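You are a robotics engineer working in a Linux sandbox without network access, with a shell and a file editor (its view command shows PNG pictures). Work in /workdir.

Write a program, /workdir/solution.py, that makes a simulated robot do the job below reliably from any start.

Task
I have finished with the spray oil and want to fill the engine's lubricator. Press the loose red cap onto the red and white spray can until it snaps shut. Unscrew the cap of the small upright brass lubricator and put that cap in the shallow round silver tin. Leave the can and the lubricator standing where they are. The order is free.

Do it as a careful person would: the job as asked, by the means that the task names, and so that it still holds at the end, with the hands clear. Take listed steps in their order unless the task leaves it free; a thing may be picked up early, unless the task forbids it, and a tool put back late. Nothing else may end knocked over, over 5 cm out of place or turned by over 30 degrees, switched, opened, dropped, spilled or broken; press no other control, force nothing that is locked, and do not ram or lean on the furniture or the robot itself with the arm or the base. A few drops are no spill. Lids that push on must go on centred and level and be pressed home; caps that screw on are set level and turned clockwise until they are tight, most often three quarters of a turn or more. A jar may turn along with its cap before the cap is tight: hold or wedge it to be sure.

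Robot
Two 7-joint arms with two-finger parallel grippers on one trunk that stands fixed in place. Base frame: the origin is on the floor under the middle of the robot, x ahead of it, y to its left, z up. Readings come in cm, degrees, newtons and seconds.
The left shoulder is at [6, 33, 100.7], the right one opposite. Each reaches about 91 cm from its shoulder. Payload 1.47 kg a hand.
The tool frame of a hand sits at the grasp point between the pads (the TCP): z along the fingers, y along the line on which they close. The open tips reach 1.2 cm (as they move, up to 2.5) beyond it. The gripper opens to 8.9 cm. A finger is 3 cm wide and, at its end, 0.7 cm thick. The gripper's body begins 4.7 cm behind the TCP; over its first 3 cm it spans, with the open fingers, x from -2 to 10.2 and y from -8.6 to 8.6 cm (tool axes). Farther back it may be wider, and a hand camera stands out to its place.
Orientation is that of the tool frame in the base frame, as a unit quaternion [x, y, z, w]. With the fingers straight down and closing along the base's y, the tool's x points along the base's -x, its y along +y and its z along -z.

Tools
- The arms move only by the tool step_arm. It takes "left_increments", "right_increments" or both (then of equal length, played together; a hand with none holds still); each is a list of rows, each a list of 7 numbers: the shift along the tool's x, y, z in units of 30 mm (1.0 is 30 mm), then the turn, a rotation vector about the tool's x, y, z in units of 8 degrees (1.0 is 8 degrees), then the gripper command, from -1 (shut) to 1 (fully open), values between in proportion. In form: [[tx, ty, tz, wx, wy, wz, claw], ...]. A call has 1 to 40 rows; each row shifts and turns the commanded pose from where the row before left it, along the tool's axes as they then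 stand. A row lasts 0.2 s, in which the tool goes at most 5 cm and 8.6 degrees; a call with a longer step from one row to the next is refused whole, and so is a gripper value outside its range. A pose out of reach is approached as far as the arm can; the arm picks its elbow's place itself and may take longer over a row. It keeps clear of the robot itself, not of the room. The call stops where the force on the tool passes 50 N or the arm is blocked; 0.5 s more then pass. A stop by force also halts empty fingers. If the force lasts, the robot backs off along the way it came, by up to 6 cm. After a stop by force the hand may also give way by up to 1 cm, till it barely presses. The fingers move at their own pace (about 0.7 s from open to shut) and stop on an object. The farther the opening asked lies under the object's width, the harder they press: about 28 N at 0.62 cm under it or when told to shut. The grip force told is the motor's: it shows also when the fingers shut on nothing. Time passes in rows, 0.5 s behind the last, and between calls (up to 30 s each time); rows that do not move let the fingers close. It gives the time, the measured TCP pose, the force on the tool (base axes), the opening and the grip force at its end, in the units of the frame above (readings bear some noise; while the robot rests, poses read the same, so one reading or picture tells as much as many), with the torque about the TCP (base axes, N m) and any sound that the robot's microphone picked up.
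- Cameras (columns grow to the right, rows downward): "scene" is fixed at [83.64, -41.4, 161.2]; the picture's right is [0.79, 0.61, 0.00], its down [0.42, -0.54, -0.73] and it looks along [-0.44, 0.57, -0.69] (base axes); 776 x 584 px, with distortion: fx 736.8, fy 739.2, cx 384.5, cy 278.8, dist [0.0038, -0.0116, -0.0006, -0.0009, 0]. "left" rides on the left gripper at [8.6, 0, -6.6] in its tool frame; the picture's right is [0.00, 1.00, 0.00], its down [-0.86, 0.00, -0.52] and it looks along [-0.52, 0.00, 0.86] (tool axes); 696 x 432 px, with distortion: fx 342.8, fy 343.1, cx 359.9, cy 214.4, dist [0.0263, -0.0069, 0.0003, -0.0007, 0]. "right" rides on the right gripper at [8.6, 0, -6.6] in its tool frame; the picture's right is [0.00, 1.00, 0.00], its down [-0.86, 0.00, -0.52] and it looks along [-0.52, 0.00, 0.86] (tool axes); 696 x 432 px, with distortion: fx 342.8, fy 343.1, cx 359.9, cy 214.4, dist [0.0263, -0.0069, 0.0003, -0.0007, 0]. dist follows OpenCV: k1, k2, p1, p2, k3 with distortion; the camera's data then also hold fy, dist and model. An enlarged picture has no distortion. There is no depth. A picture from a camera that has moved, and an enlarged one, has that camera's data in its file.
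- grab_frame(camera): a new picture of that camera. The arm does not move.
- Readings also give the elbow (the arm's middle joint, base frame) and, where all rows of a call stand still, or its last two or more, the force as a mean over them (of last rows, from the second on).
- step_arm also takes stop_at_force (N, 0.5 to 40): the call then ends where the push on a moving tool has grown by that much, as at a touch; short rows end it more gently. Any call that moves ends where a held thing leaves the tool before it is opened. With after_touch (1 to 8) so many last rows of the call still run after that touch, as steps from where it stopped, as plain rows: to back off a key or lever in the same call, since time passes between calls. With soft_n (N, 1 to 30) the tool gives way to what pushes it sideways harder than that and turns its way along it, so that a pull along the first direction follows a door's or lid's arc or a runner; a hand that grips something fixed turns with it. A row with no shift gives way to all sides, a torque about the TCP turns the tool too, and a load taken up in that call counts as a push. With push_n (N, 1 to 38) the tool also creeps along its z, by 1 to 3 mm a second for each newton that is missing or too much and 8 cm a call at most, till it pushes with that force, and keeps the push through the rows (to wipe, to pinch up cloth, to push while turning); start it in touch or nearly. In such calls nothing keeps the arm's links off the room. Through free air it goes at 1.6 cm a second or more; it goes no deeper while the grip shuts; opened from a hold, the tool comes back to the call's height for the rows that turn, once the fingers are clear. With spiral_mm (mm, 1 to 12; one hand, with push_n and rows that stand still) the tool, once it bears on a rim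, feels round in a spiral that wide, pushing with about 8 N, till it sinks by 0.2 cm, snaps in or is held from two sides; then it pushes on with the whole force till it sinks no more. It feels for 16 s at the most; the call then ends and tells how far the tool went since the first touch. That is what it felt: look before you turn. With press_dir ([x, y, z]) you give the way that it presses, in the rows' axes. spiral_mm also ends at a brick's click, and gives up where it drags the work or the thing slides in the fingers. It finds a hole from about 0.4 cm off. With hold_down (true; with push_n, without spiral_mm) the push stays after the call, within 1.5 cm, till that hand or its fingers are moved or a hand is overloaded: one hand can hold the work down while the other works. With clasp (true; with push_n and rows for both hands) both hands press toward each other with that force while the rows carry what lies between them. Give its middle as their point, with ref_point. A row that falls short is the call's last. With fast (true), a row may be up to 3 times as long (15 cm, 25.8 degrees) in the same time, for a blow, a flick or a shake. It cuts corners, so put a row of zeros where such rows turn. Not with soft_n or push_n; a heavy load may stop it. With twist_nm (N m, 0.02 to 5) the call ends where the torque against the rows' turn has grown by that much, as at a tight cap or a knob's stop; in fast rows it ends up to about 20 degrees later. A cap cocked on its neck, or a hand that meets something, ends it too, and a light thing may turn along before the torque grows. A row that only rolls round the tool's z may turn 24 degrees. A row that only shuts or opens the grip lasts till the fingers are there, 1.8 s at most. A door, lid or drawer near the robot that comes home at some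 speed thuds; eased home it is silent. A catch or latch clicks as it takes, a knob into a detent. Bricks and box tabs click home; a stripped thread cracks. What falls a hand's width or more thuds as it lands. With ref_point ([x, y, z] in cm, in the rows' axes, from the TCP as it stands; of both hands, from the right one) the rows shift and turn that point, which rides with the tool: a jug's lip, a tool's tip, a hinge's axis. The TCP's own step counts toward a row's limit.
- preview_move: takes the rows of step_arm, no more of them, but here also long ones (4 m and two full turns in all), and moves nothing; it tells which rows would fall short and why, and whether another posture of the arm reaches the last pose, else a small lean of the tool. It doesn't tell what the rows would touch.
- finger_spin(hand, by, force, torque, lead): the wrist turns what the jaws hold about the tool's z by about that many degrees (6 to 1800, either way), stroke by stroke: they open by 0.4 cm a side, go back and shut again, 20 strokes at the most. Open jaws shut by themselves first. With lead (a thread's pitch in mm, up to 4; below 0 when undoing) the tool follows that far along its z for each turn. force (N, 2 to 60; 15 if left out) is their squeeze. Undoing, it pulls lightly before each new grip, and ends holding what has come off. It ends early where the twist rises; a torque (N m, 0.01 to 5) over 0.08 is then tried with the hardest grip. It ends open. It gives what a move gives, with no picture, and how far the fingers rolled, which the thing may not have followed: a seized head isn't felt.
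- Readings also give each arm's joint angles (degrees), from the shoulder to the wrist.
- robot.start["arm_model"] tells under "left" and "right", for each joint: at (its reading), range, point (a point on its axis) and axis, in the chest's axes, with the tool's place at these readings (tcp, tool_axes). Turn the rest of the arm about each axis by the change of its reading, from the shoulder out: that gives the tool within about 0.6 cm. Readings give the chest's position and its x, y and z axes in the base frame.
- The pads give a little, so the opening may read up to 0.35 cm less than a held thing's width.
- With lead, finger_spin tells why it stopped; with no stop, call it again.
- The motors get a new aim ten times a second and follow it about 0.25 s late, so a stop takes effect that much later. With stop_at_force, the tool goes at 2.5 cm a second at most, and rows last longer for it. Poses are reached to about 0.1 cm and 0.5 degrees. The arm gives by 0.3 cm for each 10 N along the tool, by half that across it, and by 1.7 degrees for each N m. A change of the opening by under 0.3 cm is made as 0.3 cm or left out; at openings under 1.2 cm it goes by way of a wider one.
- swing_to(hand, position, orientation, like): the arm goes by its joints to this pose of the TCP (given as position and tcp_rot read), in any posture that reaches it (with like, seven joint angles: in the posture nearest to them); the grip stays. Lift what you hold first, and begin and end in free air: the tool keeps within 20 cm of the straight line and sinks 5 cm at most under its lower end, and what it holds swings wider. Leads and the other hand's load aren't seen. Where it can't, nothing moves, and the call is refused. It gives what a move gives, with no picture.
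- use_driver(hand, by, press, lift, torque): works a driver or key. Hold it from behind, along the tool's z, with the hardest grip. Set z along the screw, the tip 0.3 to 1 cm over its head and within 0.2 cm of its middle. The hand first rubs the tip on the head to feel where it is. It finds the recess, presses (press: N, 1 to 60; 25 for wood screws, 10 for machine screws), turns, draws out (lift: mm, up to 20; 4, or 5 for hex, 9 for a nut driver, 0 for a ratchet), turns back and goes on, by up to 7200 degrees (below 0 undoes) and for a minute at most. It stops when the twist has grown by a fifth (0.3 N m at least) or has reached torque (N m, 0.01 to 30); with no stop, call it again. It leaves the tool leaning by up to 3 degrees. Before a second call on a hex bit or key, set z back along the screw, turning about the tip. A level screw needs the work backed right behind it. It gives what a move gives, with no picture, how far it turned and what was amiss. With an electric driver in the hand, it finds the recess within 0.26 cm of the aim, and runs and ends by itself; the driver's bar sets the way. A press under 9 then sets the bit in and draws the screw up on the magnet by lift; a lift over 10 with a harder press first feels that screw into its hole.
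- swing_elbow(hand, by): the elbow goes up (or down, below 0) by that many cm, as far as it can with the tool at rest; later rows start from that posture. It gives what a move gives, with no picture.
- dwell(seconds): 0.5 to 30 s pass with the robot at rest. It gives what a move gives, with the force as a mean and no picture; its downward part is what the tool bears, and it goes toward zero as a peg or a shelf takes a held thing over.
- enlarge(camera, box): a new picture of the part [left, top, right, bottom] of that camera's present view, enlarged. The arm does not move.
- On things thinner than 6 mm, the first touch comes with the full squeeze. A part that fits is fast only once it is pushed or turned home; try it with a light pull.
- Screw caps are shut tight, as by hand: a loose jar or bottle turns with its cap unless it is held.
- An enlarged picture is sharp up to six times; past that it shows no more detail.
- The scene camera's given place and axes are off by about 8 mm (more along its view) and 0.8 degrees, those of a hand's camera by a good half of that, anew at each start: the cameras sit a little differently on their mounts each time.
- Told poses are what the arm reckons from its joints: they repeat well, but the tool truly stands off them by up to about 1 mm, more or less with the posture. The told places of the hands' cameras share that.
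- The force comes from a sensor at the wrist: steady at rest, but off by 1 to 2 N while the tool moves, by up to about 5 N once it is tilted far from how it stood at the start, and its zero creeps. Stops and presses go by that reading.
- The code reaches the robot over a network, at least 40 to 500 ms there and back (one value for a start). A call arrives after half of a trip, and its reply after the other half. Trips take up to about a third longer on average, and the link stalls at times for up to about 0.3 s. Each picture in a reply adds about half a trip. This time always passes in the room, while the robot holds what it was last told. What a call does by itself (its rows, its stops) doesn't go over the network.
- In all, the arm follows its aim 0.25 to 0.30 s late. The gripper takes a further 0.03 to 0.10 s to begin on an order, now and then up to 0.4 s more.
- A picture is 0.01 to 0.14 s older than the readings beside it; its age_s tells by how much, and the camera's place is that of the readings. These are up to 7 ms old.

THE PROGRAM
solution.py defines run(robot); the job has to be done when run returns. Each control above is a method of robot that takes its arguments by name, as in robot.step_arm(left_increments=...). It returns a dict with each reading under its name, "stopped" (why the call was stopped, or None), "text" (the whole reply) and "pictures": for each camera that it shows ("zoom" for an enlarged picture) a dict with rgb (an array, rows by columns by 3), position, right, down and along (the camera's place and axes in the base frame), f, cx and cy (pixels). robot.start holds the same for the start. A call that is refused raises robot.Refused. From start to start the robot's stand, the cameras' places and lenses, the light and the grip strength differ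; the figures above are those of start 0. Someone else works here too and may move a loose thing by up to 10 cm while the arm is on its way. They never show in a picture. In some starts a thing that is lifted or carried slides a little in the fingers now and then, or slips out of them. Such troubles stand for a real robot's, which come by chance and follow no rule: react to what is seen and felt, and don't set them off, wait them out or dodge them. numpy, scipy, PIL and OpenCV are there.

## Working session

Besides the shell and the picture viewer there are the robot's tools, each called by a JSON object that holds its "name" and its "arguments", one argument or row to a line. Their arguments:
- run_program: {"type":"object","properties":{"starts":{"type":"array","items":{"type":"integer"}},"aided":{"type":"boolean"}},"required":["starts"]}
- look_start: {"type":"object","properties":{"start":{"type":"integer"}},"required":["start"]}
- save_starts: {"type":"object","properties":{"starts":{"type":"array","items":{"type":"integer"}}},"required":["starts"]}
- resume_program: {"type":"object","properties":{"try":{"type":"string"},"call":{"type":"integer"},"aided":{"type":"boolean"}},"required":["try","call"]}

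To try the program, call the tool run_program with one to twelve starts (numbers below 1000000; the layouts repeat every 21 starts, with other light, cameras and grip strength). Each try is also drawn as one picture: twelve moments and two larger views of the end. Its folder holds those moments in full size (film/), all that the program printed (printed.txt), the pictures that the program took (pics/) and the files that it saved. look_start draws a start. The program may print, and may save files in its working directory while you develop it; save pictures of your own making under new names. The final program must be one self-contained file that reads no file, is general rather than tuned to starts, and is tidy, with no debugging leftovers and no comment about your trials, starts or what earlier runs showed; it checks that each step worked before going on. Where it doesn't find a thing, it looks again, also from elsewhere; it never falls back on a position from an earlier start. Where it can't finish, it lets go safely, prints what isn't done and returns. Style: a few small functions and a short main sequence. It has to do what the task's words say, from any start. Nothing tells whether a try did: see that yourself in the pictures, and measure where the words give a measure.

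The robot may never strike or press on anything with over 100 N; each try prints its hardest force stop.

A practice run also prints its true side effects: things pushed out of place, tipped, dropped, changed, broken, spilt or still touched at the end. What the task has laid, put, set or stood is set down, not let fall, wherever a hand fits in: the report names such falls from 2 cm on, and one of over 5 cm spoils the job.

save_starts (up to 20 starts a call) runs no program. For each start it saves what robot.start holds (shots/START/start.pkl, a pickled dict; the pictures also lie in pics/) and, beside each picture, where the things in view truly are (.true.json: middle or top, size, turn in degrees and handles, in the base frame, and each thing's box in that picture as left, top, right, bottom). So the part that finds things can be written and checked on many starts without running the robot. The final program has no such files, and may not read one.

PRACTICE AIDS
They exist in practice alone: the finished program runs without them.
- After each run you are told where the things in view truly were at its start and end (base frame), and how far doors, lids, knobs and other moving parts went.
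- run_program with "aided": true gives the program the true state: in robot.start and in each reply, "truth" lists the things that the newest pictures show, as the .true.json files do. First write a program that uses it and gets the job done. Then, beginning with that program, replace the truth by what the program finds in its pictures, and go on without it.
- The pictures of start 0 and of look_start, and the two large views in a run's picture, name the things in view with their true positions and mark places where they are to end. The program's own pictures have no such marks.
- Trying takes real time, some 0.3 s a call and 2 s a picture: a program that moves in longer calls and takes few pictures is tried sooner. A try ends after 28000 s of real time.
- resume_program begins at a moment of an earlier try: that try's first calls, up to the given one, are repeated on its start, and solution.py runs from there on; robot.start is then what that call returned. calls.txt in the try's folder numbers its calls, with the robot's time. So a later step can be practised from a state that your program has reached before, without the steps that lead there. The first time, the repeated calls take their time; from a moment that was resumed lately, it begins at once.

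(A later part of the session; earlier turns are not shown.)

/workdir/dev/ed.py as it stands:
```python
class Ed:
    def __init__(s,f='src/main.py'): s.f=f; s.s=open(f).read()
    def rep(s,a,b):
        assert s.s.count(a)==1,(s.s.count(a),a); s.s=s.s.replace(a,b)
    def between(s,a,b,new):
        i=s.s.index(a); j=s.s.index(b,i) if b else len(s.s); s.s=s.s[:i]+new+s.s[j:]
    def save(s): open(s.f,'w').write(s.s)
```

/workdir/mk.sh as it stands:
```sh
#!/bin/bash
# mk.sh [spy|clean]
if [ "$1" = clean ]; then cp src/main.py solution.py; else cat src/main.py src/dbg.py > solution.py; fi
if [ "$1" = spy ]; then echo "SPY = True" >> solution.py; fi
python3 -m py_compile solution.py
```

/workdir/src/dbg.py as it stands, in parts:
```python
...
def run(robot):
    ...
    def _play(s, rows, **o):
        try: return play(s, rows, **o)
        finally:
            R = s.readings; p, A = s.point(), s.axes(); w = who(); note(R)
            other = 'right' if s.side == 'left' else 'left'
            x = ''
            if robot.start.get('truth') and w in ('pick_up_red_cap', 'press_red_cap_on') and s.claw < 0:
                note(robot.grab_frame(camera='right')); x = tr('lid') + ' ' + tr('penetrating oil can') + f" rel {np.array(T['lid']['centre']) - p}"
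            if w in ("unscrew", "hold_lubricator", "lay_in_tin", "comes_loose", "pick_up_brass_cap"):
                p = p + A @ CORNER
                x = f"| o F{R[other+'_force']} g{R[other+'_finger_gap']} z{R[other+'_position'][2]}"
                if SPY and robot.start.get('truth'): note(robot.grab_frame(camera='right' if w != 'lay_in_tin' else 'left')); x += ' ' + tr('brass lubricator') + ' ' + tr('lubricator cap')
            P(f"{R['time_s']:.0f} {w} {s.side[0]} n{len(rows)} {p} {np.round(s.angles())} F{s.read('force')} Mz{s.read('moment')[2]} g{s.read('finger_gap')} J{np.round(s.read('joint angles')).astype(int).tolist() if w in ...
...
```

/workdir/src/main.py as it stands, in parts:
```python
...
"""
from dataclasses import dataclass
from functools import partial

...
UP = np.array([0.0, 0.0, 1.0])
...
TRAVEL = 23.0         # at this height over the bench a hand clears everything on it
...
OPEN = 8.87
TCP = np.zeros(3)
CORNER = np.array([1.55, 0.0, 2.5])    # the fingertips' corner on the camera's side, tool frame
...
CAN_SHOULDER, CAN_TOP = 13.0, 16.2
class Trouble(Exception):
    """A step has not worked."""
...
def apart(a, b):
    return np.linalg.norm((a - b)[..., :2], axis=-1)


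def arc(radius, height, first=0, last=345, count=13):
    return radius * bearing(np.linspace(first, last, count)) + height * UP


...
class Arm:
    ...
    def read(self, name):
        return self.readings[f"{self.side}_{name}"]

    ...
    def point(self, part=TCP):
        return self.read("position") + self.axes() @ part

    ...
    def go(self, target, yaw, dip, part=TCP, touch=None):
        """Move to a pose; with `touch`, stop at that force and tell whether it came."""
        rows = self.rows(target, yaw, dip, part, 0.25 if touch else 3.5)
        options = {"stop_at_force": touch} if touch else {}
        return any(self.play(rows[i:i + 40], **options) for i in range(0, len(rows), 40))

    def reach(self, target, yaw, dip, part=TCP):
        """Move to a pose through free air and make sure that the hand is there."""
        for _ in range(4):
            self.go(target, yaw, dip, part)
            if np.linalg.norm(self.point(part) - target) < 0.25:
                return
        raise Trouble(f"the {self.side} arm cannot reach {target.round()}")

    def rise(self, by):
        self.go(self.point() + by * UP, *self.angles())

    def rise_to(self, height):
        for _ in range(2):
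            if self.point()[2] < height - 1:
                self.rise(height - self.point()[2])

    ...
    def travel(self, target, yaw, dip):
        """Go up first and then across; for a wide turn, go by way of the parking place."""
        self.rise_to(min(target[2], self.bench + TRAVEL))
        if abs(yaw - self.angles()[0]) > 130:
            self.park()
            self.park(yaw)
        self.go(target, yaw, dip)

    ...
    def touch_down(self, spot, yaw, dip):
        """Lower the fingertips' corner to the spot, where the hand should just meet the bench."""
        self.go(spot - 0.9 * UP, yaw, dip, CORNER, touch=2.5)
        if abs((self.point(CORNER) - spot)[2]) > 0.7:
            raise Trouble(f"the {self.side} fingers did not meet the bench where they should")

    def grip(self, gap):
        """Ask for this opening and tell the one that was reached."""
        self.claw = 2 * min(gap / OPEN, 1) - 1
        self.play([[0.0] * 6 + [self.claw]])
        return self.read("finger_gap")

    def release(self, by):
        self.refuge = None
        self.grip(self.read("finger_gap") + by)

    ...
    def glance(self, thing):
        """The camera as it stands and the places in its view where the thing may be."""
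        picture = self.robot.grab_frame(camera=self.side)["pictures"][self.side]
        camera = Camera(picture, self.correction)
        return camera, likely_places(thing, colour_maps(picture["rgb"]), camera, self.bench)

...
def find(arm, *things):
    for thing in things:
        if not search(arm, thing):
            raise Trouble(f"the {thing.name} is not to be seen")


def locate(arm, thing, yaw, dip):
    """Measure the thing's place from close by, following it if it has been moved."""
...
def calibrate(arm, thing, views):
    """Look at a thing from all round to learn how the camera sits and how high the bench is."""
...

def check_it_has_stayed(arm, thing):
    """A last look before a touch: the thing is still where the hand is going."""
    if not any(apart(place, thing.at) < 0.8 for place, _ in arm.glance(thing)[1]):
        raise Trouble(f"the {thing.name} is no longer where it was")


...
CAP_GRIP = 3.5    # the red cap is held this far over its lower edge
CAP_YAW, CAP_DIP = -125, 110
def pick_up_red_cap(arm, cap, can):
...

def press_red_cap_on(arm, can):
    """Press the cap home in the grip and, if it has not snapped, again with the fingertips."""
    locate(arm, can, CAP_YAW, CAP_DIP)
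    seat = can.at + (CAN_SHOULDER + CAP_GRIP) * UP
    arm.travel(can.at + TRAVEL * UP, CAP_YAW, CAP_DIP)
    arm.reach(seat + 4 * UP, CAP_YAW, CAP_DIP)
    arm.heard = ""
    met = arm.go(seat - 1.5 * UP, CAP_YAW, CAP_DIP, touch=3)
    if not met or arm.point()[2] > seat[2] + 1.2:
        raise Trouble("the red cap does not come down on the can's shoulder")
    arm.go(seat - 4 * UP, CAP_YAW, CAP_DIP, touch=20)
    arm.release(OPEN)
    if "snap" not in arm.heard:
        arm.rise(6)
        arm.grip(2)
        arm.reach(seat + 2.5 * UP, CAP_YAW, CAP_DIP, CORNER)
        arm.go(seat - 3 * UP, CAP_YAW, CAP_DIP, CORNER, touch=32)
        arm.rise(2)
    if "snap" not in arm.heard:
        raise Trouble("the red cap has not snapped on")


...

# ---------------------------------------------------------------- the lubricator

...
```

View /workdir/m.png

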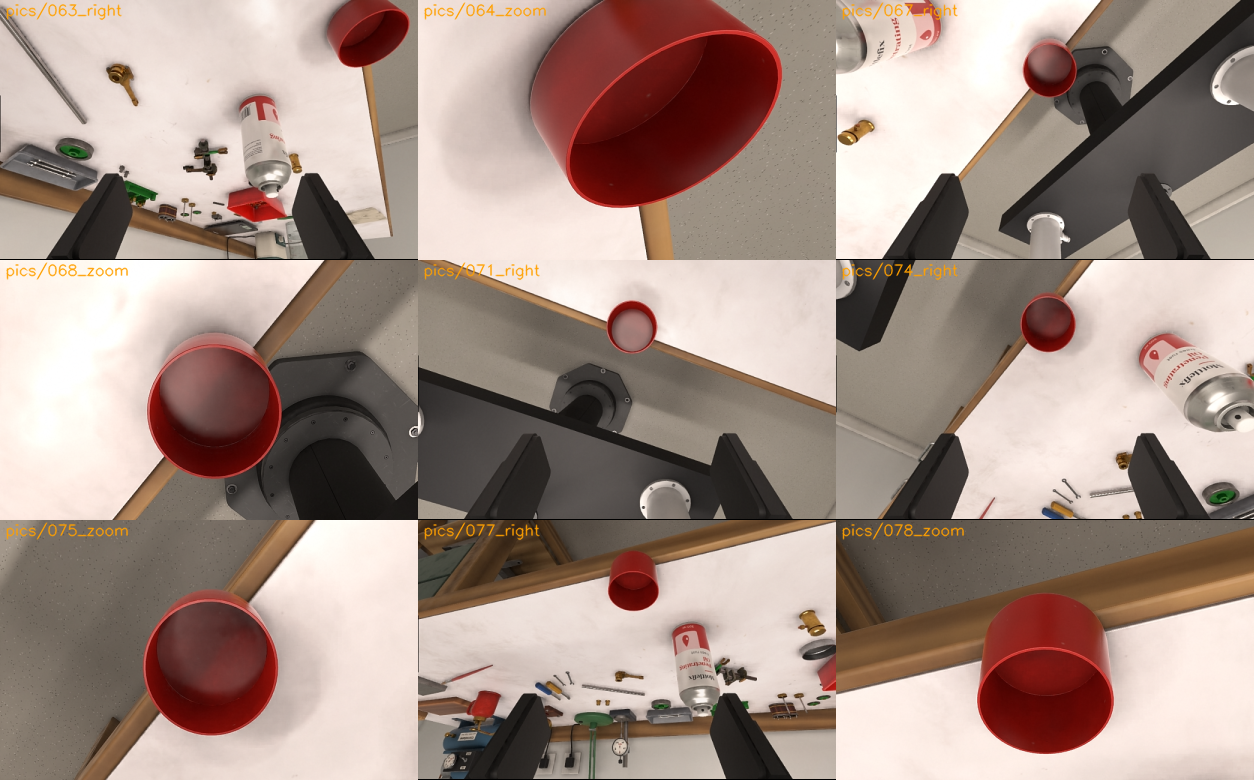

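```bash
cd /workdir && cp src/main.py src/main_v2.py && python3 - <<'EOF'
import sys; sys.path.insert(0,'dev')
from ed import Ed
e=Ed()
e.rep('from dataclasses import dataclass\n','from dataclasses import dataclass, replace\n')
e.rep('''        """Lower the fingertips' corner to the spot, where the hand should just meet the bench."""''',
      '''        """Lower the fingertips' corner to the spot, where the hand should just meet a surface."""''')
e.rep('''fingers did not meet the bench where they should")''','''fingers did not touch down where they should")''')
e.rep('''def check_it_has_stayed(arm, thing):
    """A last look before a touch: the thing is still where the hand is going."""
    if not any(apart(place, thing.at) < 0.8 for place, _ in arm.glance(thing)[1]):
''','''def is_seen_in_place(arm, thing):
    return any(apart(place, thing.at) < 0.8 for place, _ in arm.glance(thing)[1])


def check_it_has_stayed(arm, thing):
    """A last look before a touch: the thing is still where the hand is going."""
    if not is_seen_in_place(arm, thing):
''')
s=open('src/main.py').read()
e.save()
s=open('src/main.py').read()
a=s.index('def press_red_cap_on'); b=s.index('# ---------------------------------------------------------------- the lubricator')
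s=s[:a]+'''def put_red_cap_on(arm, can):
    """Lower the cap onto the can's shoulder and press it down in the grip."""
    arm.rise_to(arm.bench + TRAVEL)
    if not is_seen_in_place(arm, can):
        locate(arm, can, CAP_YAW, CAP_DIP)
    seat = can.at + (CAN_SHOULDER + CAP_GRIP) * UP
    arm.travel(can.at + TRAVEL * UP, CAP_YAW, CAP_DIP)
    arm.reach(seat + 4 * UP, CAP_YAW, CAP_DIP)
    met = arm.go(seat - 1.5 * UP, CAP_YAW, CAP_DIP, touch=3)
    if not met or arm.point()[2] > seat[2] + 1.2:
        raise Trouble("the red cap does not come down on the can's shoulder")
    arm.go(seat - 4 * UP, CAP_YAW, CAP_DIP, touch=20)
    arm.release(OPEN)


def press_red_cap_home(arm, cap, can):
    """Press with the fingertips on the top of a cap that sits loose on the can."""
    top = can.at + (CAN_SHOULDER + cap.height) * UP
    arm.travel(can.at + TRAVEL * UP, CAP_YAW, CAP_DIP)
    arm.grip(2)
    arm.reach(top + 1.5 * UP, CAP_YAW, CAP_DIP, CORNER)
    arm.touch_down(top, CAP_YAW, CAP_DIP)
    arm.go(top - 5 * UP, CAP_YAW, CAP_DIP, CORNER, touch=32)
    arm.rise(2)


def wears_red_cap(arm, can):
    locate(arm, can, CAP_YAW, CAP_DIP)
    skirt = ("red", arc(can.radius, CAN_SHOULDER + 1.5, -50, 50), None)
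    return is_seen_in_place(arm, replace(can, cues=[*can.cues, skirt]))


def cap_the_can(arm, cap, can):
    find(arm, can)
    if not arm.correction.any():
        find(arm, cap)
        calibrate(arm, cap, [(165, 115), (130, 90), (20, 70), (-50, 90), (CAP_YAW, CAP_DIP)])
    if not wears_red_cap(arm, can):
        pick_up_red_cap(arm, cap, can)
        put_red_cap_on(arm, can)
    if "snap" not in arm.heard:
        press_red_cap_home(arm, cap, can)
    if "snap" not in arm.heard or not wears_red_cap(arm, can):
        raise Trouble("the red cap has not snapped on")


'''+s[b:]
open('src/main.py','w').write(s)
EOF
sed -i "s/'press_red_cap_on'/'put_red_cap_on'/" src/dbg.py; ./mk.sh; diff src/main_v2.py src/main.py | head -120
```

```text
6c6
< from dataclasses import dataclass
---
> from dataclasses import dataclass, replace
341c341
<         """Lower the fingertips' corner to the spot, where the hand should just meet the bench."""
---
>         """Lower the fingertips' corner to the spot, where the hand should just meet a surface."""
344c344
<             raise Trouble(f"the {self.side} fingers did not meet the bench where they should")
---
>             raise Trouble(f"the {self.side} fingers did not touch down where they should")
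437a438,441
> def is_seen_in_place(arm, thing):
>     return any(apart(place, thing.at) < 0.8 for place, _ in arm.glance(thing)[1])
> 
> 
440c444
<     if not any(apart(place, thing.at) < 0.8 for place, _ in arm.glance(thing)[1]):
---
>     if not is_seen_in_place(arm, thing):
466,468c470,474
< def press_red_cap_on(arm, can):
<     """Press the cap home in the grip and, if it has not snapped, again with the fingertips."""
<     locate(arm, can, CAP_YAW, CAP_DIP)
---
> def put_red_cap_on(arm, can):
>     """Lower the cap onto the can's shoulder and press it down in the grip."""
>     arm.rise_to(arm.bench + TRAVEL)
>     if not is_seen_in_place(arm, can):
>         locate(arm, can, CAP_YAW, CAP_DIP)
472d477
<     arm.heard = ""
478,485c483,499
<     if "snap" not in arm.heard:
<         arm.rise(6)
<         arm.grip(2)
<         arm.reach(seat + 2.5 * UP, CAP_YAW, CAP_DIP, CORNER)
<         arm.go(seat - 3 * UP, CAP_YAW, CAP_DIP, CORNER, touch=32)
<         arm.rise(2)
<     if "snap" not in arm.heard:
<         raise Trouble("the red cap has not snapped on")
---
> 
> 
> def press_red_cap_home(arm, cap, can):
>     """Press with the fingertips on the top of a cap that sits loose on the can."""
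>     top = can.at + (CAN_SHOULDER + cap.height) * UP
>     arm.travel(can.at + TRAVEL * UP, CAP_YAW, CAP_DIP)
>     arm.grip(2)
>     arm.reach(top + 1.5 * UP, CAP_YAW, CAP_DIP, CORNER)
>     arm.touch_down(top, CAP_YAW, CAP_DIP)
>     arm.go(top - 5 * UP, CAP_YAW, CAP_DIP, CORNER, touch=32)
>     arm.rise(2)
> 
> 
> def wears_red_cap(arm, can):
>     locate(arm, can, CAP_YAW, CAP_DIP)
>     skirt = ("red", arc(can.radius, CAN_SHOULDER + 1.5, -50, 50), None)
>     return is_seen_in_place(arm, replace(can, cues=[*can.cues, skirt]))
489c503
<     find(arm, can, cap)
---
>     find(arm, can)
490a505
>         find(arm, cap)
492,494c507,513
<     locate(arm, can, CAP_YAW, CAP_DIP)
<     pick_up_red_cap(arm, cap, can)
<     press_red_cap_on(arm, can)
---
>     if not wears_red_cap(arm, can):
>         pick_up_red_cap(arm, cap, can)
>         put_red_cap_on(arm, can)
>     if "snap" not in arm.heard:
>         press_red_cap_home(arm, cap, can)
>     if "snap" not in arm.heard or not wears_red_cap(arm, can):
>         raise Trouble("the red cap has not snapped on")
```

```bash
cd /workdir && cat > dev/x4.py <<'EOF'

_go = Arm.go
_n = [0]
def _go2(s, target, yaw, dip, part=TCP, touch=None):
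    if touch == 3 and s.refuge and s.side == "right" and not _n[0]:
        _n[0] = 1
        s.release(OPEN); s.grip(0); s.claw = -1.0
        raise Trouble("injected drop")
    return _go(s, target, yaw, dip, part, touch)
def _go2(s, target, yaw, dip, part=TCP, touch=None):
    if touch == 3 and s.refuge and s.side == "right" and not _n[0]:
        _n[0] = 1
        s.release(OPEN)
        raise Trouble("injected drop")
    return _go(s, target, yaw, dip, part, touch)
Arm.go = _go2
def open_the_lubricator(*a): pass
EOF
cat src/main.py dev/x4.py src/dbg.py > solution.py
```

```text
(no output)
```

{"name": "run_program", "arguments": {
  "starts": [6,2,4],
  "aided": true
}}

```text
start 6: the program ran to its end; ended at 132 s after 83 calls; force stops 0; side effects: none; picture: runs/026_start6/film.png
truly, at the start (base frame, cm): penetrating oil can middle [57.5, -5.0, 96.1], turned -90.0 degrees; brass lubricator middle [57.5, 14.4, 89.7], turned -90.0 degrees; lid middle [59.0, -17.0, 90.3], turned -90.0 degrees; lubricator cap middle [57.5, 15.0, 91.8], turned -90.0 degrees
truly, at the end (base frame, cm): penetrating oil can middle [57.5, -5.0, 96.1], turned -90.0 degrees; brass lubricator middle [57.5, 14.4, 89.7], turned -90.0 degrees; lubricator cap middle [57.5, 15.0, 91.8], turned -90.0 degrees; lid middle [57.5, -5.0, 103.3], turned -90.0 degrees; 5 BA spanner middle [70.0, -38.0, 88.1], turned -20.0 degrees; 7 BA spanner middle [70.5, -41.5, 88.1], turned -8.0 degrees; nut tin middle [69.5, 21.0, 88.8], turned -90.0 degrees; brass pump eccentric middle [71.0, -23.6, 89.0], turned 60.0 degrees; pump strap cap middle [71.0, -23.5, 88.4], turned -124.0 degrees
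truly, parts that move: pump strap liner turns from 0 (shut) to 360 (open) degrees: 0 at the start, 0 to 0 on the way, 0 at the end
Trouble: injected drop

start 2: the program ran to its end; ended at 126 s after 82 calls; force stops 0; side effects: none; picture: runs/026_start2/film.png
truly, at the start (base frame, cm): penetrating oil can middle [62.5, -5.0, 96.1], turned -90.0 degrees; brass lubricator middle [62.5, 14.4, 89.7], turned -90.0 degrees; lubricator cap middle [62.5, 15.0, 91.8], turned -90.0 degrees
truly, at the end (base frame, cm): penetrating oil can middle [62.5, -5.0, 96.1], turned -90.0 degrees; brass lubricator middle [62.5, 14.4, 89.7], turned -90.0 degrees; lid middle [62.5, -5.0, 103.3], turned -93.0 degrees; lubricator cap middle [62.5, 15.0, 91.8], turned -90.0 degrees
truly, parts that move: pump strap liner turns from 0 (shut) to 360 (open) degrees: 0 at the start, 0 to 0 on the way, 0 at the end
Trouble: injected drop

start 4: the program ran to its end; ended at 112 s after 83 calls; force stops 0; side effects: none; picture: runs/026_start4/film.png
truly, at the start (base frame, cm): penetrating oil can middle [57.5, 0.0, 96.1], turned -90.0 degrees; brass lubricator middle [57.5, 19.4, 89.7], turned -90.0 degrees; lid middle [59.0, -12.0, 90.3], turned -90.0 degrees; lubricator cap middle [57.5, 20.0, 91.8], turned -90.0 degrees
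truly, at the end (base frame, cm): penetrating oil can middle [57.5, 0.0, 96.1], turned -90.0 degrees; brass lubricator middle [57.5, 19.4, 89.7], turned -90.0 degrees; lubricator cap middle [57.5, 20.0, 91.8], turned -90.0 degrees; lid middle [57.5, 0.0, 103.3], turned -92.0 degrees; 5 BA spanner middle [70.0, -33.0, 88.1], turned -20.0 degrees; nut tin middle [69.5, 26.0, 88.8], turned -90.0 degrees; 7 BA spanner middle [70.5, -36.5, 88.1], turned -8.0 degrees; oil brush middle [60.5, -58.5, 88.5], turned -78.0 degrees
truly, parts that move: pump strap liner turns from 0 (shut) to 360 (open) degrees: 0 at the start, 0 to 0 on the way, 0 at the end
Trouble: injected drop
```

```bash
cd /workdir && for s in 6 2 4; do grep -A30 put_red runs/026_start$s/log.txt | grep -v '^--' | cut -c1-190 | grep -E "put_red|press_red|snap" | head -12; echo; done
```

```text
58 put_red_cap_on r n6 [ 59.01 -16.87 110.87] [-125.  110.] F[0.1, -0.1, -0.7] Mz0.01 g5.84 J131   lidlid [59.0, -17.0, 109.7] y-90.0 t0 pencan [57.5, -5.0, 96.1] y-90.0 t0 rel [-0.01 -0.13 
61 put_red_cap_on r n4 [ 57.61  -4.87 111.12] [-125.  110.] F[-0.1, -0.2, -0.4] Mz0.0 g5.84 J144   lidlid [57.6, -5.0, 109.8] y-90.0 t0 pencan [57.5, -5.0, 96.1] y-90.0 t0 rel [-0.01 -0.13 -
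63 put_red_cap_on r n1 [ 57.55  -5.03 108.49] [-125.  110.] F[-0.2, -0.6, -0.3] Mz0.01 g6.24 J143   lidlid [57.5, -5.1, 107.3] y-90.0 t0 pencan [57.5, -5.0, 96.1] y-90.0 t0 rel [-0.05 -0.07 
65 put_red_cap_on r n1 [ 57.55  -5.   108.54] [-125.  110.] F[-0.1, -0.2, -0.3] Mz-0.01 g8.88 J143   
106 press_red_cap_home r n2 [ 57.56  -5.02 111.09] [-125.  110.] F[0.4, -0.6, 0.2] Mz0.03 g8.88 J144   
107 press_red_cap_home r n1 [ 57.46  -4.95 110.94] [-125.  110.] F[0.0, -0.5, -0.1] Mz0.01 g2.04 J144   
108 press_red_cap_home r n1 [ 57.93  -4.46 110.  ] [-125.  110.] F[0.1, -0.5, 0.1] Mz0.02 g2.04 J144   
111 press_red_cap_home r n10 [ 57.94  -4.44 108.54] [-125.  110.] F[0.0, -0.4, 0.8] Mz0.02 g2.04 J144 STOP stopped in row 9 (right hand): the force on the tool changed  
114 press_red_cap_home r n21 [ 58.04  -4.46 108.42] [-125.  111.] F[0.2, -0.9, 0.8] Mz0.01 g1.95 J143 STOP stopped in row 13 (right hand): the force on the tool change snap 
116 press_red_cap_home r n1 [ 57.94  -4.41 110.37] [-125.  110.] F[0.3, -0.4, 0.0] Mz0.03 g1.95 J145  snap 
118 locate r n3 [ 53.77 -10.46 110.97] [-125.  110.] F[0.1, -0.4, 0.0] Mz0.01 g1.95 J143  snap 
125 withdraw r n1 [ 53.68 -10.39 110.98] [-125.  110.] F[0.2, -0.4, 0.1] Mz0.02 g3.97 J144  snap 

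57 put_red_cap_on r n6 [ 63.97 -16.97 110.99] [-125.  110.] F[0.4, 0.4, 0.2] Mz0.02 g5.84 J129   lidlid [64.0, -17.0, 109.8] y-91.0 t0 pencan [62.5, -5.0, 96.1] y-90.0 t0 rel [ 0.03 -0.03 -1
60 put_red_cap_on r n4 [ 62.57  -5.   111.08] [-125.  110.] F[0.3, 0.3, 0.4] Mz0.01 g5.84 J142   lidlid [62.5, -5.0, 109.8] y-91.0 t0 pencan [62.5, -5.0, 96.1] y-90.0 t0 rel [-0.07  0.   -1.
62 put_red_cap_on r n1 [ 62.52  -4.95 108.4 ] [-125.  110.] F[0.4, 0.2, 0.0] Mz0.01 g5.84 J141   lidlid [62.5, -5.0, 107.2] y-91.0 t0 pencan [62.5, -5.0, 96.1] y-90.0 t0 rel [-0.02 -0.05 -1.
63 put_red_cap_on r n1 [ 62.56  -4.95 108.48] [-125.  110.] F[0.3, 0.2, 0.3] Mz0.02 g8.83 J141   
102 press_red_cap_home r n2 [ 62.55  -5.04 111.02] [-125.  110.] F[0.7, -0.1, 0.9] Mz0.03 g8.83 J142   
104 press_red_cap_home r n1 [ 62.55  -5.   110.95] [-125.  110.] F[0.3, 0.4, 0.3] Mz0.0 g2.0 J142   
105 press_red_cap_home r n1 [ 62.88  -4.46 110.01] [-125.  110.] F[0.5, 0.4, 0.4] Mz0.01 g2.0 J141   
107 press_red_cap_home r n10 [ 62.91  -4.44 108.59] [-125.  110.] F[0.5, 0.3, 0.7] Mz0.02 g2.05 J141 STOP stopped in row 9 (right hand): the force on the tool changed  
111 press_red_cap_home r n21 [ 62.94  -4.49 108.44] [-125.  111.] F[-0.2, 0.2, 2.2] Mz0.02 g2.0 J141 STOP stopped in row 15 (right hand): the force on the tool change snap 
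112 press_red_cap_home r n1 [ 62.9   -4.49 110.27] [-125.  110.] F[0.3, 0.0, 0.2] Mz0.02 g2.0 J142  snap 
113 locate r n3 [ 58.72 -10.47 111.01] [-125.  110.] F[0.6, 0.3, -0.1] Mz0.03 g2.0 J138  snap 
119 withdraw r n1 [ 58.75 -10.45 111.05] [-125.  110.] F[0.1, 0.5, 0.3] Mz-0.01 g4.0 J139  snap 

48 put_red_cap_on r n6 [ 58.86 -12.01 110.85] [-125.  110.] F[-0.2, -0.2, 0.0] Mz0.0 g5.84 J137   lidlid [58.9, -11.9, 109.6] y-91.0 t0 pencan [57.5, 0.0, 96.1] y-90.0 t0 rel [ 0.04  0.11 -1
50 put_red_cap_on r n4 [ 57.44  -0.11 111.05] [-125.  110.] F[-0.4, -0.5, 0.1] Mz0.01 g5.84 J150   lidlid [57.5, 0.0, 109.8] y-91.0 t0 pencan [57.5, 0.0, 96.1] y-90.0 t0 rel [ 0.06  0.11 -1.
51 put_red_cap_on r n1 [ 57.38  -0.05 108.45] [-125.  110.] F[-0.4, -0.2, -0.4] Mz0.0 g5.84 J149   lidlid [57.4, 0.0, 107.2] y-91.0 t0 pencan [57.5, 0.0, 96.1] y-90.0 t0 rel [ 0.02  0.05 -1.
53 put_red_cap_on r n1 [ 57.4   -0.09 108.45] [-125.  110.] F[-0.6, -0.1, -0.1] Mz-0.01 g8.89 J149   
90 press_red_cap_home r n2 [ 57.4   -0.06 110.97] [-125.  110.] F[-0.1, 0.1, -0.3] Mz0.0 g8.89 J150   
92 press_red_cap_home r n1 [ 57.37  -0.03 111.03] [-125.  110.] F[-0.4, -0.2, -0.2] Mz0.0 g2.03 J150   
93 press_red_cap_home r n1 [ 57.79   0.49 109.89] [-125.  110.] F[-0.5, -0.1, 0.1] Mz0.0 g2.03 J150   
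95 press_red_cap_home r n10 [ 57.74   0.4  108.48] [-125.  110.] F[-0.8, -0.1, 0.6] Mz-0.01 g2.03 J149 STOP stopped in row 8 (right hand): the force on the tool changed  
99 press_red_cap_home r n21 [ 57.9    0.6  108.36] [-125.  112.] F[-1.2, -0.9, 3.1] Mz0.0 g1.89 J149 STOP stopped in row 15 (right hand): the force on the tool change snap 
100 press_red_cap_home r n1 [ 57.87   0.64 110.07] [-125.  112.] F[-0.6, 0.1, -0.2] Mz-0.01 g1.93 J149  snap 
101 locate r n3 [ 53.59  -5.58 111.12] [-125.  110.] F[-0.4, -0.2, -0.1] Mz0.0 g1.93 J148  snap 
105 withdraw r n1 [ 53.61  -5.54 111.09] [-125.  110.] F[-0.3, -0.3, -0.2] Mz0.0 g3.92 J148  snap 
```

```bash
cd /workdir && ./mk.sh
```

```text
(no output)
```

{"name": "run_program", "arguments": {
  "starts": [40,41,42,43,44,45,46,47,48,49,50,51]
}}

```text
start 40: the program ran to its end; ended at 427 s after 246 calls; force stops 0; side effects: none; picture: runs/027_start40/film.png
truly, at the start (base frame, cm): penetrating oil can middle [62.5, -5.0, 96.1], turned -90.0 degrees; brass lubricator middle [62.5, 14.4, 89.7], turned -90.0 degrees; lid middle [64.0, -17.0, 90.3], turned -90.0 degrees; lubricator cap middle [62.5, 15.0, 91.8], turned -90.0 degrees
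truly, at the end (base frame, cm): penetrating oil can middle [62.5, -5.1, 96.1], turned -90.0 degrees; brass lubricator middle [62.8, 14.6, 89.7], turned -96.0 degrees; lid middle [62.5, -5.1, 103.3], turned -91.0 degrees

start 41: the program ran to its end; ended at 370 s after 242 calls; force stops 0; side effects: none; picture: runs/027_start41/film.png
truly, at the start (base frame, cm): penetrating oil can middle [62.5, -5.0, 96.1], turned -90.0 degrees; brass lubricator middle [62.5, 14.4, 89.7], turned -90.0 degrees; lid middle [64.0, -17.0, 90.3], turned -90.0 degrees; lubricator cap middle [62.5, 15.0, 91.8], turned -90.0 degrees
truly, at the end (base frame, cm): penetrating oil can middle [62.5, -5.0, 96.1], turned -90.0 degrees; brass lubricator middle [62.6, 14.6, 89.7], turned -96.0 degrees; lid middle [62.5, -5.0, 103.3], turned -91.0 degrees

start 42: the program ran to its end; ended at 387 s after 248 calls; force stops 0; side effects: none; picture: runs/027_start42/film.png
truly, at the start (base frame, cm): penetrating oil can middle [57.5, -5.0, 96.1], turned -90.0 degrees; brass lubricator middle [57.5, 14.4, 89.7], turned -90.0 degrees; lubricator cap middle [57.5, 15.0, 91.8], turned -90.0 degrees; lid middle [59.0, -17.0, 90.3], turned -90.0 degrees
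truly, at the end (base frame, cm): penetrating oil can middle [57.5, -5.0, 96.1], turned -90.0 degrees; brass lubricator middle [57.5, 14.7, 89.7], turned -98.0 degrees; lid middle [57.5, -5.0, 103.3], turned -91.0 degrees; 5 BA spanner middle [70.0, -38.0, 88.1], turned -20.0 degrees; lubricator cap middle [69.2, 22.0, 88.6], turned -2.0 degrees; 7 BA spanner middle [70.5, -41.5, 88.1], turned -8.0 degrees; nut tin middle [69.8, 21.3, 88.8], turned -88.0 degrees; brass pump eccentric middle [71.0, -23.6, 89.0], turned 60.0 degrees; pump strap cap middle [71.0, -23.5, 88.4], turned -124.0 degrees; second big end nut middle [73.9, 33.3, 88.9], turned -76.0 degrees
truly, parts that move: pump strap liner turns from 0 (shut) to 360 (open) degrees: 0 at the start, 0 to 0 on the way, 0 at the end

start 43: the program ran to its end; ended at 376 s after 236 calls; force stops 0; side effects: none; picture: runs/027_start43/film.png
truly, at the start (base frame, cm): penetrating oil can middle [57.5, 0.0, 96.1], turned -90.0 degrees; brass lubricator middle [57.5, 19.4, 89.7], turned -90.0 degrees; lid middle [59.0, -12.0, 90.3], turned -90.0 degrees; lubricator cap middle [57.5, 20.0, 91.8], turned -90.0 degrees
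truly, at the end (base frame, cm): penetrating oil can middle [57.5, 0.0, 96.1], turned -90.0 degrees; brass lubricator middle [57.6, 19.5, 89.7], turned -97.0 degrees; lid middle [57.5, 0.0, 103.3], turned -90.0 degrees; lubricator cap middle [69.5, 26.2, 88.6], turned -5.0 degrees; 5 BA spanner middle [70.0, -33.0, 88.1], turned -20.0 degrees; nut tin middle [69.8, 25.9, 88.8], turned -90.0 degrees; 7 BA spanner middle [70.5, -36.5, 88.1], turned -8.0 degrees; oil brush middle [60.5, -58.5, 88.5], turned -78.0 degrees; second big end nut middle [73.9, 38.3, 88.9], turned -76.0 degrees

start 44: the program ran to its end; ended at 347 s after 245 calls; force stops 0; side effects: none; picture: runs/027_start44/film.png
truly, at the start (base frame, cm): penetrating oil can middle [62.5, -5.0, 96.1], turned -90.0 degrees; brass lubricator middle [62.5, 14.4, 89.7], turned -90.0 degrees; lubricator cap middle [62.5, 15.0, 91.8], turned -90.0 degrees
truly, at the end (base frame, cm): penetrating oil can middle [62.5, -5.0, 96.1], turned -90.0 degrees; brass lubricator middle [62.4, 14.6, 89.7], turned -96.0 degrees; lid middle [62.5, -5.0, 103.3], turned -90.0 degrees
truly, parts that move: pump strap liner turns from 0 (shut) to 360 (open) degrees: 0 at the start, 0 to 0 on the way, 0 at the end

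start 45: the program ran to its end; ended at 349 s after 246 calls; force stops 0; side effects: none; picture: runs/027_start45/film.png
truly, at the start (base frame, cm): penetrating oil can middle [57.5, -5.0, 96.1], turned -90.0 degrees; brass lubricator middle [57.5, 14.4, 89.7], turned -90.0 degrees; lid middle [59.0, -17.0, 90.3], turned -90.0 degrees; lubricator cap middle [57.5, 15.0, 91.8], turned -90.0 degrees
truly, at the end (base frame, cm): penetrating oil can middle [57.5, -5.0, 96.1], turned -90.0 degrees; brass lubricator middle [57.6, 14.4, 89.7], turned -98.0 degrees; lid middle [57.5, -5.0, 103.3], turned -91.0 degrees; 5 BA spanner middle [70.0, -38.0, 88.1], turned -20.0 degrees; 7 BA spanner middle [70.5, -41.5, 88.1], turned -8.0 degrees; lubricator cap middle [69.6, 20.8, 88.6], turned -6.0 degrees; brass pump eccentric middle [71.0, -23.6, 89.0], turned 60.0 degrees; pump strap cap middle [71.0, -23.5, 88.4], turned -124.0 degrees; nut tin middle [69.8, 20.7, 88.8], turned -92.0 degrees; second big end nut middle [73.9, 33.3, 88.9], turned -76.0 degrees

start 46: the program ran to its end; ended at 381 s after 241 calls; force stops 0; side effects: none; picture: runs/027_start46/film.png
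truly, at the start (base frame, cm): penetrating oil can middle [57.5, 0.0, 96.1], turned -90.0 degrees; brass lubricator middle [57.5, 19.4, 89.7], turned -90.0 degrees; lid middle [59.0, -12.0, 90.3], turned -90.0 degrees; lubricator cap middle [57.5, 20.0, 91.8], turned -90.0 degrees
truly, at the end (base frame, cm): penetrating oil can middle [57.5, 0.0, 96.1], turned -90.0 degrees; brass lubricator middle [57.4, 19.6, 89.7], turned -98.0 degrees; lid middle [57.5, 0.0, 103.3], turned -91.0 degrees; lubricator cap middle [68.7, 26.2, 88.6], turned -4.0 degrees; 5 BA spanner middle [70.0, -33.0, 88.1], turned -20.0 degrees; nut tin middle [69.5, 25.8, 88.8], turned -91.0 degrees; 7 BA spanner middle [70.5, -36.5, 88.1], turned -8.0 degrees; oil brush middle [60.5, -58.5, 88.5], turned -78.0 degrees; second big end nut middle [73.9, 38.3, 88.9], turned -76.0 degrees

start 47: the program ran to its end; ended at 377 s after 245 calls; force stops 0; side effects: none; picture: runs/027_start47/film.png
truly, at the start (base frame, cm): penetrating oil can middle [62.5, -5.0, 96.1], turned -90.0 degrees; brass lubricator middle [62.5, 14.4, 89.7], turned -90.0 degrees; lubricator cap middle [62.5, 15.0, 91.8], turned -90.0 degrees; lid middle [64.0, -17.0, 90.3], turned -90.0 degrees
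truly, at the end (base frame, cm): penetrating oil can middle [62.6, -5.0, 96.1], turned -90.0 degrees; brass lubricator middle [62.3, 14.9, 89.7], turned -97.0 degrees; lid middle [62.6, -5.0, 103.3], turned -91.0 degrees

start 48: the program ran to its end; ended at 349 s after 245 calls; force stops 0; side effects: none; picture: runs/027_start48/film.png
truly, at the start (base frame, cm): penetrating oil can middle [57.5, -5.0, 96.1], turned -90.0 degrees; brass lubricator middle [57.5, 14.4, 89.7], turned -90.0 degrees; lid middle [59.0, -17.0, 90.3], turned -90.0 degrees; lubricator cap middle [57.5, 15.0, 91.8], turned -90.0 degrees
truly, at the end (base frame, cm): penetrating oil can middle [57.5, -5.1, 96.1], turned -90.0 degrees; brass lubricator middle [57.4, 14.7, 89.7], turned -96.0 degrees; lid middle [57.5, -5.1, 103.3], turned -91.0 degrees; 5 BA spanner middle [70.0, -38.0, 88.1], turned -20.0 degrees; lubricator cap middle [69.4, 21.7, 88.6], turned -2.0 degrees; 7 BA spanner middle [70.5, -41.5, 88.1], turned -8.0 degrees; brass pump eccentric middle [71.0, -23.6, 89.0], turned 60.0 degrees; nut tin middle [69.7, 21.1, 88.8], turned -88.0 degrees; pump strap cap middle [71.0, -23.5, 88.4], turned -124.0 degrees; second big end nut middle [73.9, 33.3, 88.9], turned -76.0 degrees

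start 49: the program ran to its end; ended at 344 s after 244 calls; force stops 0; side effects: none; picture: runs/027_start49/film.png
truly, at the start (base frame, cm): penetrating oil can middle [57.5, 0.0, 96.1], turned -90.0 degrees; brass lubricator middle [57.5, 19.4, 89.7], turned -90.0 degrees; lid middle [59.0, -12.0, 90.3], turned -90.0 degrees; lubricator cap middle [57.5, 20.0, 91.8], turned -90.0 degrees
truly, at the end (base frame, cm): penetrating oil can middle [57.6, 0.1, 96.1], turned -90.0 degrees; brass lubricator middle [57.4, 19.7, 89.7], turned -96.0 degrees; lid middle [57.6, 0.1, 103.3], turned -91.0 degrees; lubricator cap middle [69.7, 26.8, 88.6], turned -7.0 degrees; 5 BA spanner middle [70.0, -33.0, 88.1], turned -20.0 degrees; nut tin middle [69.7, 26.2, 88.8], turned -90.0 degrees; 7 BA spanner middle [70.5, -36.5, 88.1], turned -8.0 degrees; oil brush middle [60.5, -58.5, 88.5], turned -78.0 degrees; second big end nut middle [73.9, 38.3, 88.9], turned -76.0 degrees
truly, parts that move: pump strap liner turns from 0 (shut) to 360 (open) degrees: 0 at the start, 0 to 0 on the way, 0 at the end

start 50: the program ran to its end; ended at 556 s after 363 calls; force stops 0; side effects: brass oiler/cap tipped; brass oiler/cap on the floor; brass oiler/cap was dropped, not set down; picture: runs/027_start50/film.png
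truly, at the start (base frame, cm): penetrating oil can middle [62.5, -5.0, 96.1], turned -90.0 degrees; brass lubricator middle [62.5, 14.4, 89.7], turned -90.0 degrees; lid middle [64.0, -17.0, 90.3], turned -90.0 degrees; lubricator cap middle [62.5, 15.0, 91.8], turned -90.0 degrees
truly, at the end (base frame, cm): penetrating oil can middle [62.2, -5.4, 96.1], turned -90.0 degrees; brass lubricator middle [62.5, 14.5, 89.7], turned -97.0 degrees; lid middle [62.2, -5.4, 103.3], turned -91.0 degrees
truly, parts that move: pump strap liner turns from 0 (shut) to 360 (open) degrees: 0 at the start, 0 to 0 on the way, 0 at the end; ahead strap liner turns from 0 (shut) to 360 (open) degrees: -0 at the start, -0 to -0 on the way, -0 at the end; strap liner turns from 0 (shut) to 360 (open) degrees: 0 at the start, 0 to 0 on the way, 0 at the end
Trouble: the tin is not to be seen
Trouble: the tin is not to be seen
Trouble: the tin is not to be seen
Trouble: the tin is not to be seen
Trouble: the tin is not to be seen
Not done: the lubricator's cap is not in the tin
Trouble: a thing has slipped out of the fingers

start 51: the program ran to its end; ended at 329 s after 249 calls; force stops 0; side effects: none; picture: runs/027_start51/film.png
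truly, at the start (base frame, cm): penetrating oil can middle [57.5, -5.0, 96.1], turned -90.0 degrees; brass lubricator middle [57.5, 14.4, 89.7], turned -90.0 degrees
truly, at the end (base frame, cm): penetrating oil can middle [57.5, -5.0, 96.1], turned -90.0 degrees; brass lubricator middle [57.4, 14.9, 89.7], turned -96.0 degrees; lid middle [57.5, -5.0, 103.3], turned -90.0 degrees; 5 BA spanner middle [70.0, -38.0, 88.1], turned -20.0 degrees; lubricator cap middle [69.1, 21.2, 88.6], turned -3.0 degrees; 7 BA spanner middle [70.5, -41.5, 88.1], turned -8.0 degrees; nut tin middle [69.6, 20.9, 88.8], turned -90.0 degrees; brass pump eccentric middle [71.0, -23.6, 89.0], turned 60.0 degrees; pump strap cap middle [71.0, -23.5, 88.4], turned -124.0 degrees; second big end nut middle [73.9, 33.3, 88.9], turned -76.0 degrees; second big end cap middle [74.5, 34.3, 88.8], turned -76.0 degrees
```

```bash
cd /workdir; grep -n -E "measure tin|CAL|put_red|lay_in|take_cap|withdraw|search" runs/027_start50/log.txt | cut -c1-170 | head -70
```

```text
1:1 withdraw l n1 [ 35.44  16.56 125.59] [180.  90.] F[0.1, -0.1, 0.0] Mz-0.01 g8.87 J-146   
2:3 withdraw l n6 [ 39.99  34.07 117.9 ] [205.  90.] F[0.4, 0.0, -0.1] Mz-0.01 g8.87 J-143   
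3:4 withdraw r n1 [ 36.02 -15.32 118.39] [180.  90.] F[0.4, -0.1, -0.1] Mz0.0 g8.87 J-139   
4:5 withdraw r n6 [ 39.98 -34.02 118.02] [155.  90.] F[0.2, 0.3, -0.2] Mz0.02 g8.87 J-138   
5:7 search r n6 [ 48.1  -17.95 119.87] [165. 100.] F[0.1, -0.2, -0.1] Mz0.01 g8.87 J-137   
7:10 search r n1 [ 47.96 -18.   120.  ] [165. 100.] F[0.1, 0.0, -0.3] Mz0.01 g8.87 J-137   
19:   CAL [ 63.98 -16.99  87.95] 261.8955790130223 [-0.09  0.37 -0.57 -0.02 -0.13 -0.04] 0.009917568905221351
29:48 put_red_cap_on r n6 [ 63.8  -17.08 110.82] [-125.  110.] F[0.4, -0.1, -1.1] Mz0.02 g5.79 J122   
30:50 put_red_cap_on r n4 [ 62.52  -5.   111.03] [-125.  110.] F[0.4, -0.4, -0.6] Mz0.03 g5.79 J134   
31:51 put_red_cap_on r n1 [ 62.5   -4.91 108.52] [-125.  110.] F[-0.3, -0.1, -0.5] Mz-0.01 g5.79 J132   
32:56 put_red_cap_on r n23 [ 62.51  -4.84 104.25] [-125.  110.] F[0.8, 0.4, -0.2] Mz0.03 g6.48 J130 STOP stopped in row 19 (right hand): the force on the tool change  
33:58 put_red_cap_on r n16 [ 62.54  -4.81 103.91] [-125.  111.] F[-0.3, -0.1, -0.4] Mz0.0 g6.48 J130 STOP stopped in row 10 (right hand): the force on the tool change sna
34:60 put_red_cap_on r n1 [ 62.44  -4.92 103.93] [-125.  110.] F[0.1, 0.0, -0.5] Mz0.01 g8.87 J130  snap 
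38:65 withdraw l n1 [ 39.98  34.03 117.93] [205.  90.] F[0.3, -0.2, 0.3] Mz0.0 g8.87 J-143   
39:66 withdraw l n1 [ 40.01  33.95 118.07] [205.  90.] F[0.1, -0.8, 0.5] Mz-0.01 g8.87 J-143   
40:66 withdraw r n1 [ 58.73 -10.48 110.96] [-125.  110.] F[-0.2, -0.1, -0.3] Mz0.01 g8.87 J134  snap 
41:69 withdraw r n9 [ 39.96 -33.95 117.99] [-125.   90.] F[0.2, -0.1, -0.4] Mz-0.01 g8.87 J147  snap 
42:71 search l n6 [ 47.93  17.95 120.04] [195. 100.] F[-0.4, -0.5, 0.6] Mz0.01 g8.87 J-140   
43:73 search l n5 [ 42.     3.06 119.94] [195. 110.] F[-0.1, -0.4, 0.8] Mz0.02 g8.87 J-116   
44:75 search l n4 [ 55.     7.91 119.93] [195.  90.] F[-0.2, -0.1, -0.2] Mz-0.01 g8.87 J-141   
45:78 search l n7 [ 51.95  32.07 119.96] [195.  90.] F[-0.6, -0.5, 0.5] Mz0.0 g8.87 J-165   
46:   measure tin [0.59] False None 0 misfit 0.007
47:81 search l n6 [ 42.01  14.92 120.  ] [195.  80.] F[0.1, -0.4, 0.1] Mz-0.02 g8.87 J-140   
48:82 withdraw l n1 [ 42.04  14.99 120.05] [195.  80.] F[-0.2, 0.0, 0.3] Mz0.0 g8.87 J-140   
49:84 withdraw l n6 [ 39.96  33.91 117.87] [205.  90.] F[-0.3, -0.8, 0.5] Mz0.0 g8.87 J-147   
50:85 withdraw r n1 [ 39.97 -33.92 118.01] [-125.   90.] F[0.0, -0.3, -0.3] Mz0.0 g8.87 J147  snap 
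51:86 withdraw r n1 [ 39.97 -34.06 117.9 ] [-125.   90.] F[-0.1, -0.3, -0.5] Mz0.0 g8.87 J147  snap 
52:88 search l n6 [ 48.02  18.05 120.11] [195. 100.] F[0.1, -0.2, 0.8] Mz0.0 g8.87 J-141   
53:90 search l n5 [ 42.02   3.05 120.07] [195. 110.] F[-0.4, -0.6, 0.2] Mz0.02 g8.87 J-117   
54:92 search l n4 [ 54.91   7.9  120.15] [195.  90.] F[-0.9, -0.1, 1.1] Mz-0.01 g8.87 J-139   
55:95 search l n7 [ 52.22  31.89 119.95] [195.  90.] F[0.1, -0.1, 0.2] Mz0.0 g8.87 J-164   
56:   measure tin [0.57] False None 0 misfit 0.007
57:99 search l n6 [ 42.01  15.16 120.05] [195.  80.] F[-0.1, -0.2, 0.4] Mz0.0 g8.87 J-141   
58:100 withdraw l n1 [ 42.    15.15 120.06] [195.  80.] F[-0.2, -0.3, 0.4] Mz-0.01 g8.87 J-141   
59:103 withdraw l n6 [ 40.02  33.84 118.  ] [205.  90.] F[-0.3, -0.3, 0.7] Mz-0.01 g8.87 J-151   
60:104 withdraw r n1 [ 40.01 -34.03 117.91] [-125.   90.] F[-0.1, -0.2, -0.1] Mz0.0 g8.87 J146  snap 
61:105 withdraw r n1 [ 39.94 -33.93 117.98] [-125.   90.] F[0.0, -0.1, -0.1] Mz0.01 g8.87 J147  snap 
62:107 search l n6 [ 48.    18.21 120.05] [195. 100.] F[0.0, -0.3, 0.7] Mz0.0 g8.87 J-142   
63:110 search l n5 [ 41.97   2.97 119.99] [195. 110.] F[0.2, -0.2, 0.6] Mz0.01 g8.87 J-118   
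64:112 search l n4 [ 55.05   7.79 120.03] [195.  90.] F[0.1, -0.1, 0.2] Mz0.0 g8.87 J-137   
65:116 search l n7 [ 51.99  32.08 119.87] [195.  90.] F[0.1, -0.5, 0.3] Mz-0.01 g8.87 J-164   
66:   measure tin [0.5] False None 0 misfit 0.007
67:119 search l n6 [ 42.02  14.86 119.95] [195.  80.] F[0.0, 0.0, 0.2] Mz0.01 g8.87 J-140   
68:120 withdraw l n1 [ 42.04  14.9  119.97] [195.  80.] F[-0.1, -0.1, 0.3] Mz-0.01 g8.87 J-140   
69:122 withdraw l n6 [ 40.    34.07 118.05] [205.  90.] F[0.0, -0.7, 0.3] Mz0.0 g8.87 J-155   
70:123 withdraw r n1 [ 39.98 -33.96 117.96] [-125.   90.] F[0.1, -0.3, -0.4] Mz0.0 g8.87 J147  snap 
71:124 withdraw r n1 [ 39.98 -33.96 117.96] [-125.   90.] F[0.0, -0.2, -0.5] Mz0.0 g8.87 J147  snap 
72:126 search l n6 [ 47.94  17.92 119.97] [195. 100.] F[-0.1, -0.3, 0.9] Mz0.0 g8.87 J-144   
73:128 search l n5 [ 42.02   3.06 119.99] [195. 110.] F[0.3, 0.1, 0.8] Mz0.01 g8.87 J-119   
74:131 search l n4 [ 54.95   7.93 120.05] [195.  90.] F[-0.1, -0.1, 0.1] Mz0.0 g8.87 J-134   
75:134 search l n7 [ 52.1   31.98 119.95] [195.  90.] F[0.0, -0.1, 0.8] Mz0.0 g8.87 J-163   
76:   measure tin [0.66] True [86.39 52.   88.  ] 0 misfit 0.007
77:137 search l n5 [ 47.95  18.08 120.01] [195. 100.] F[-0.4, -0.1, 0.6] Mz0.0 g8.87 J-145   
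88:159 search l n7 [ 39.95  33.95 117.9 ] [485.  90.] F[0.1, -0.1, 0.7] Mz0.01 g8.87 J120   
89:167 search l n40 [ 39.93  33.96 117.94] [211.  90.] F[-0.1, -0.4, 0.4] Mz0.0 g8.87 J-137   
90:168 search l n1 [ 39.94  33.94 117.92] [205.  90.] F[-0.1, -0.1, 0.6] Mz0.0 g8.87 J-143   
91:170 search l n6 [ 48.01  17.92 119.97] [195. 100.] F[-0.3, -0.4, 0.8] Mz0.01 g8.87 J-140   
97:   CAL [62.54 15.07 87.99] 270.0166670399545 [-0.25  0.29  0.45 -0.08 -0.07 -0.04] 0.016680280349861364
99:190 search l n10 [ 39.93  34.16 117.88] [485.  90.] F[0.1, 0.2, 0.2] Mz0.01 g8.87 J120   
100:199 search l n40 [ 39.95  34.19 117.92] [205.  90.] F[-0.3, -0.2, 0.4] Mz0.01 g8.87 J-144   
101:201 search l n6 [ 48.07  17.9  119.98] [195. 100.] F[-0.6, 0.1, 0.8] Mz-0.01 g8.87 J-140   
102:   measure tin [0.35] False [86.39 52.   88.  ] 0 misfit 0.017
103:204 search l n5 [ 41.91   3.09 119.92] [195. 110.] F[-0.2, 0.1, 0.0] Mz-0.01 g8.87 J-116   
104:206 search l n4 [ 54.89   7.97 120.09] [195.  90.] F[0.1, 0.1, -0.1] Mz-0.01 g8.87 J-140   
105:209 search l n7 [ 52.01  31.89 120.12] [195.  90.] F[0.2, -0.2, -0.2] Mz0.0 g8.87 J-165   
106:   measure tin [0.45] False [86.39 52.   88.  ] 0 misfit 0.017
107:213 search l n6 [ 42.17  15.02 119.76] [195.  80.] F[0.5, 0.0, 0.1] Mz0.0 g8.87 J-140   
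108:214 withdraw l n1 [ 42.15  15.03 119.76] [195.  80.] F[0.4, 0.0, 0.3] Mz0.0 g8.87 J-140   
109:217 withdraw l n6 [ 40.04  34.02 118.06] [205.  90.] F[-0.2, 0.0, 0.4] Mz0.0 g8.87 J-150   
110:218 withdraw r n1 [ 40.   -34.01 117.96] [-125.   90.] F[0.5, -0.6, -0.5] Mz0.0 g8.87 J147  snap 
```

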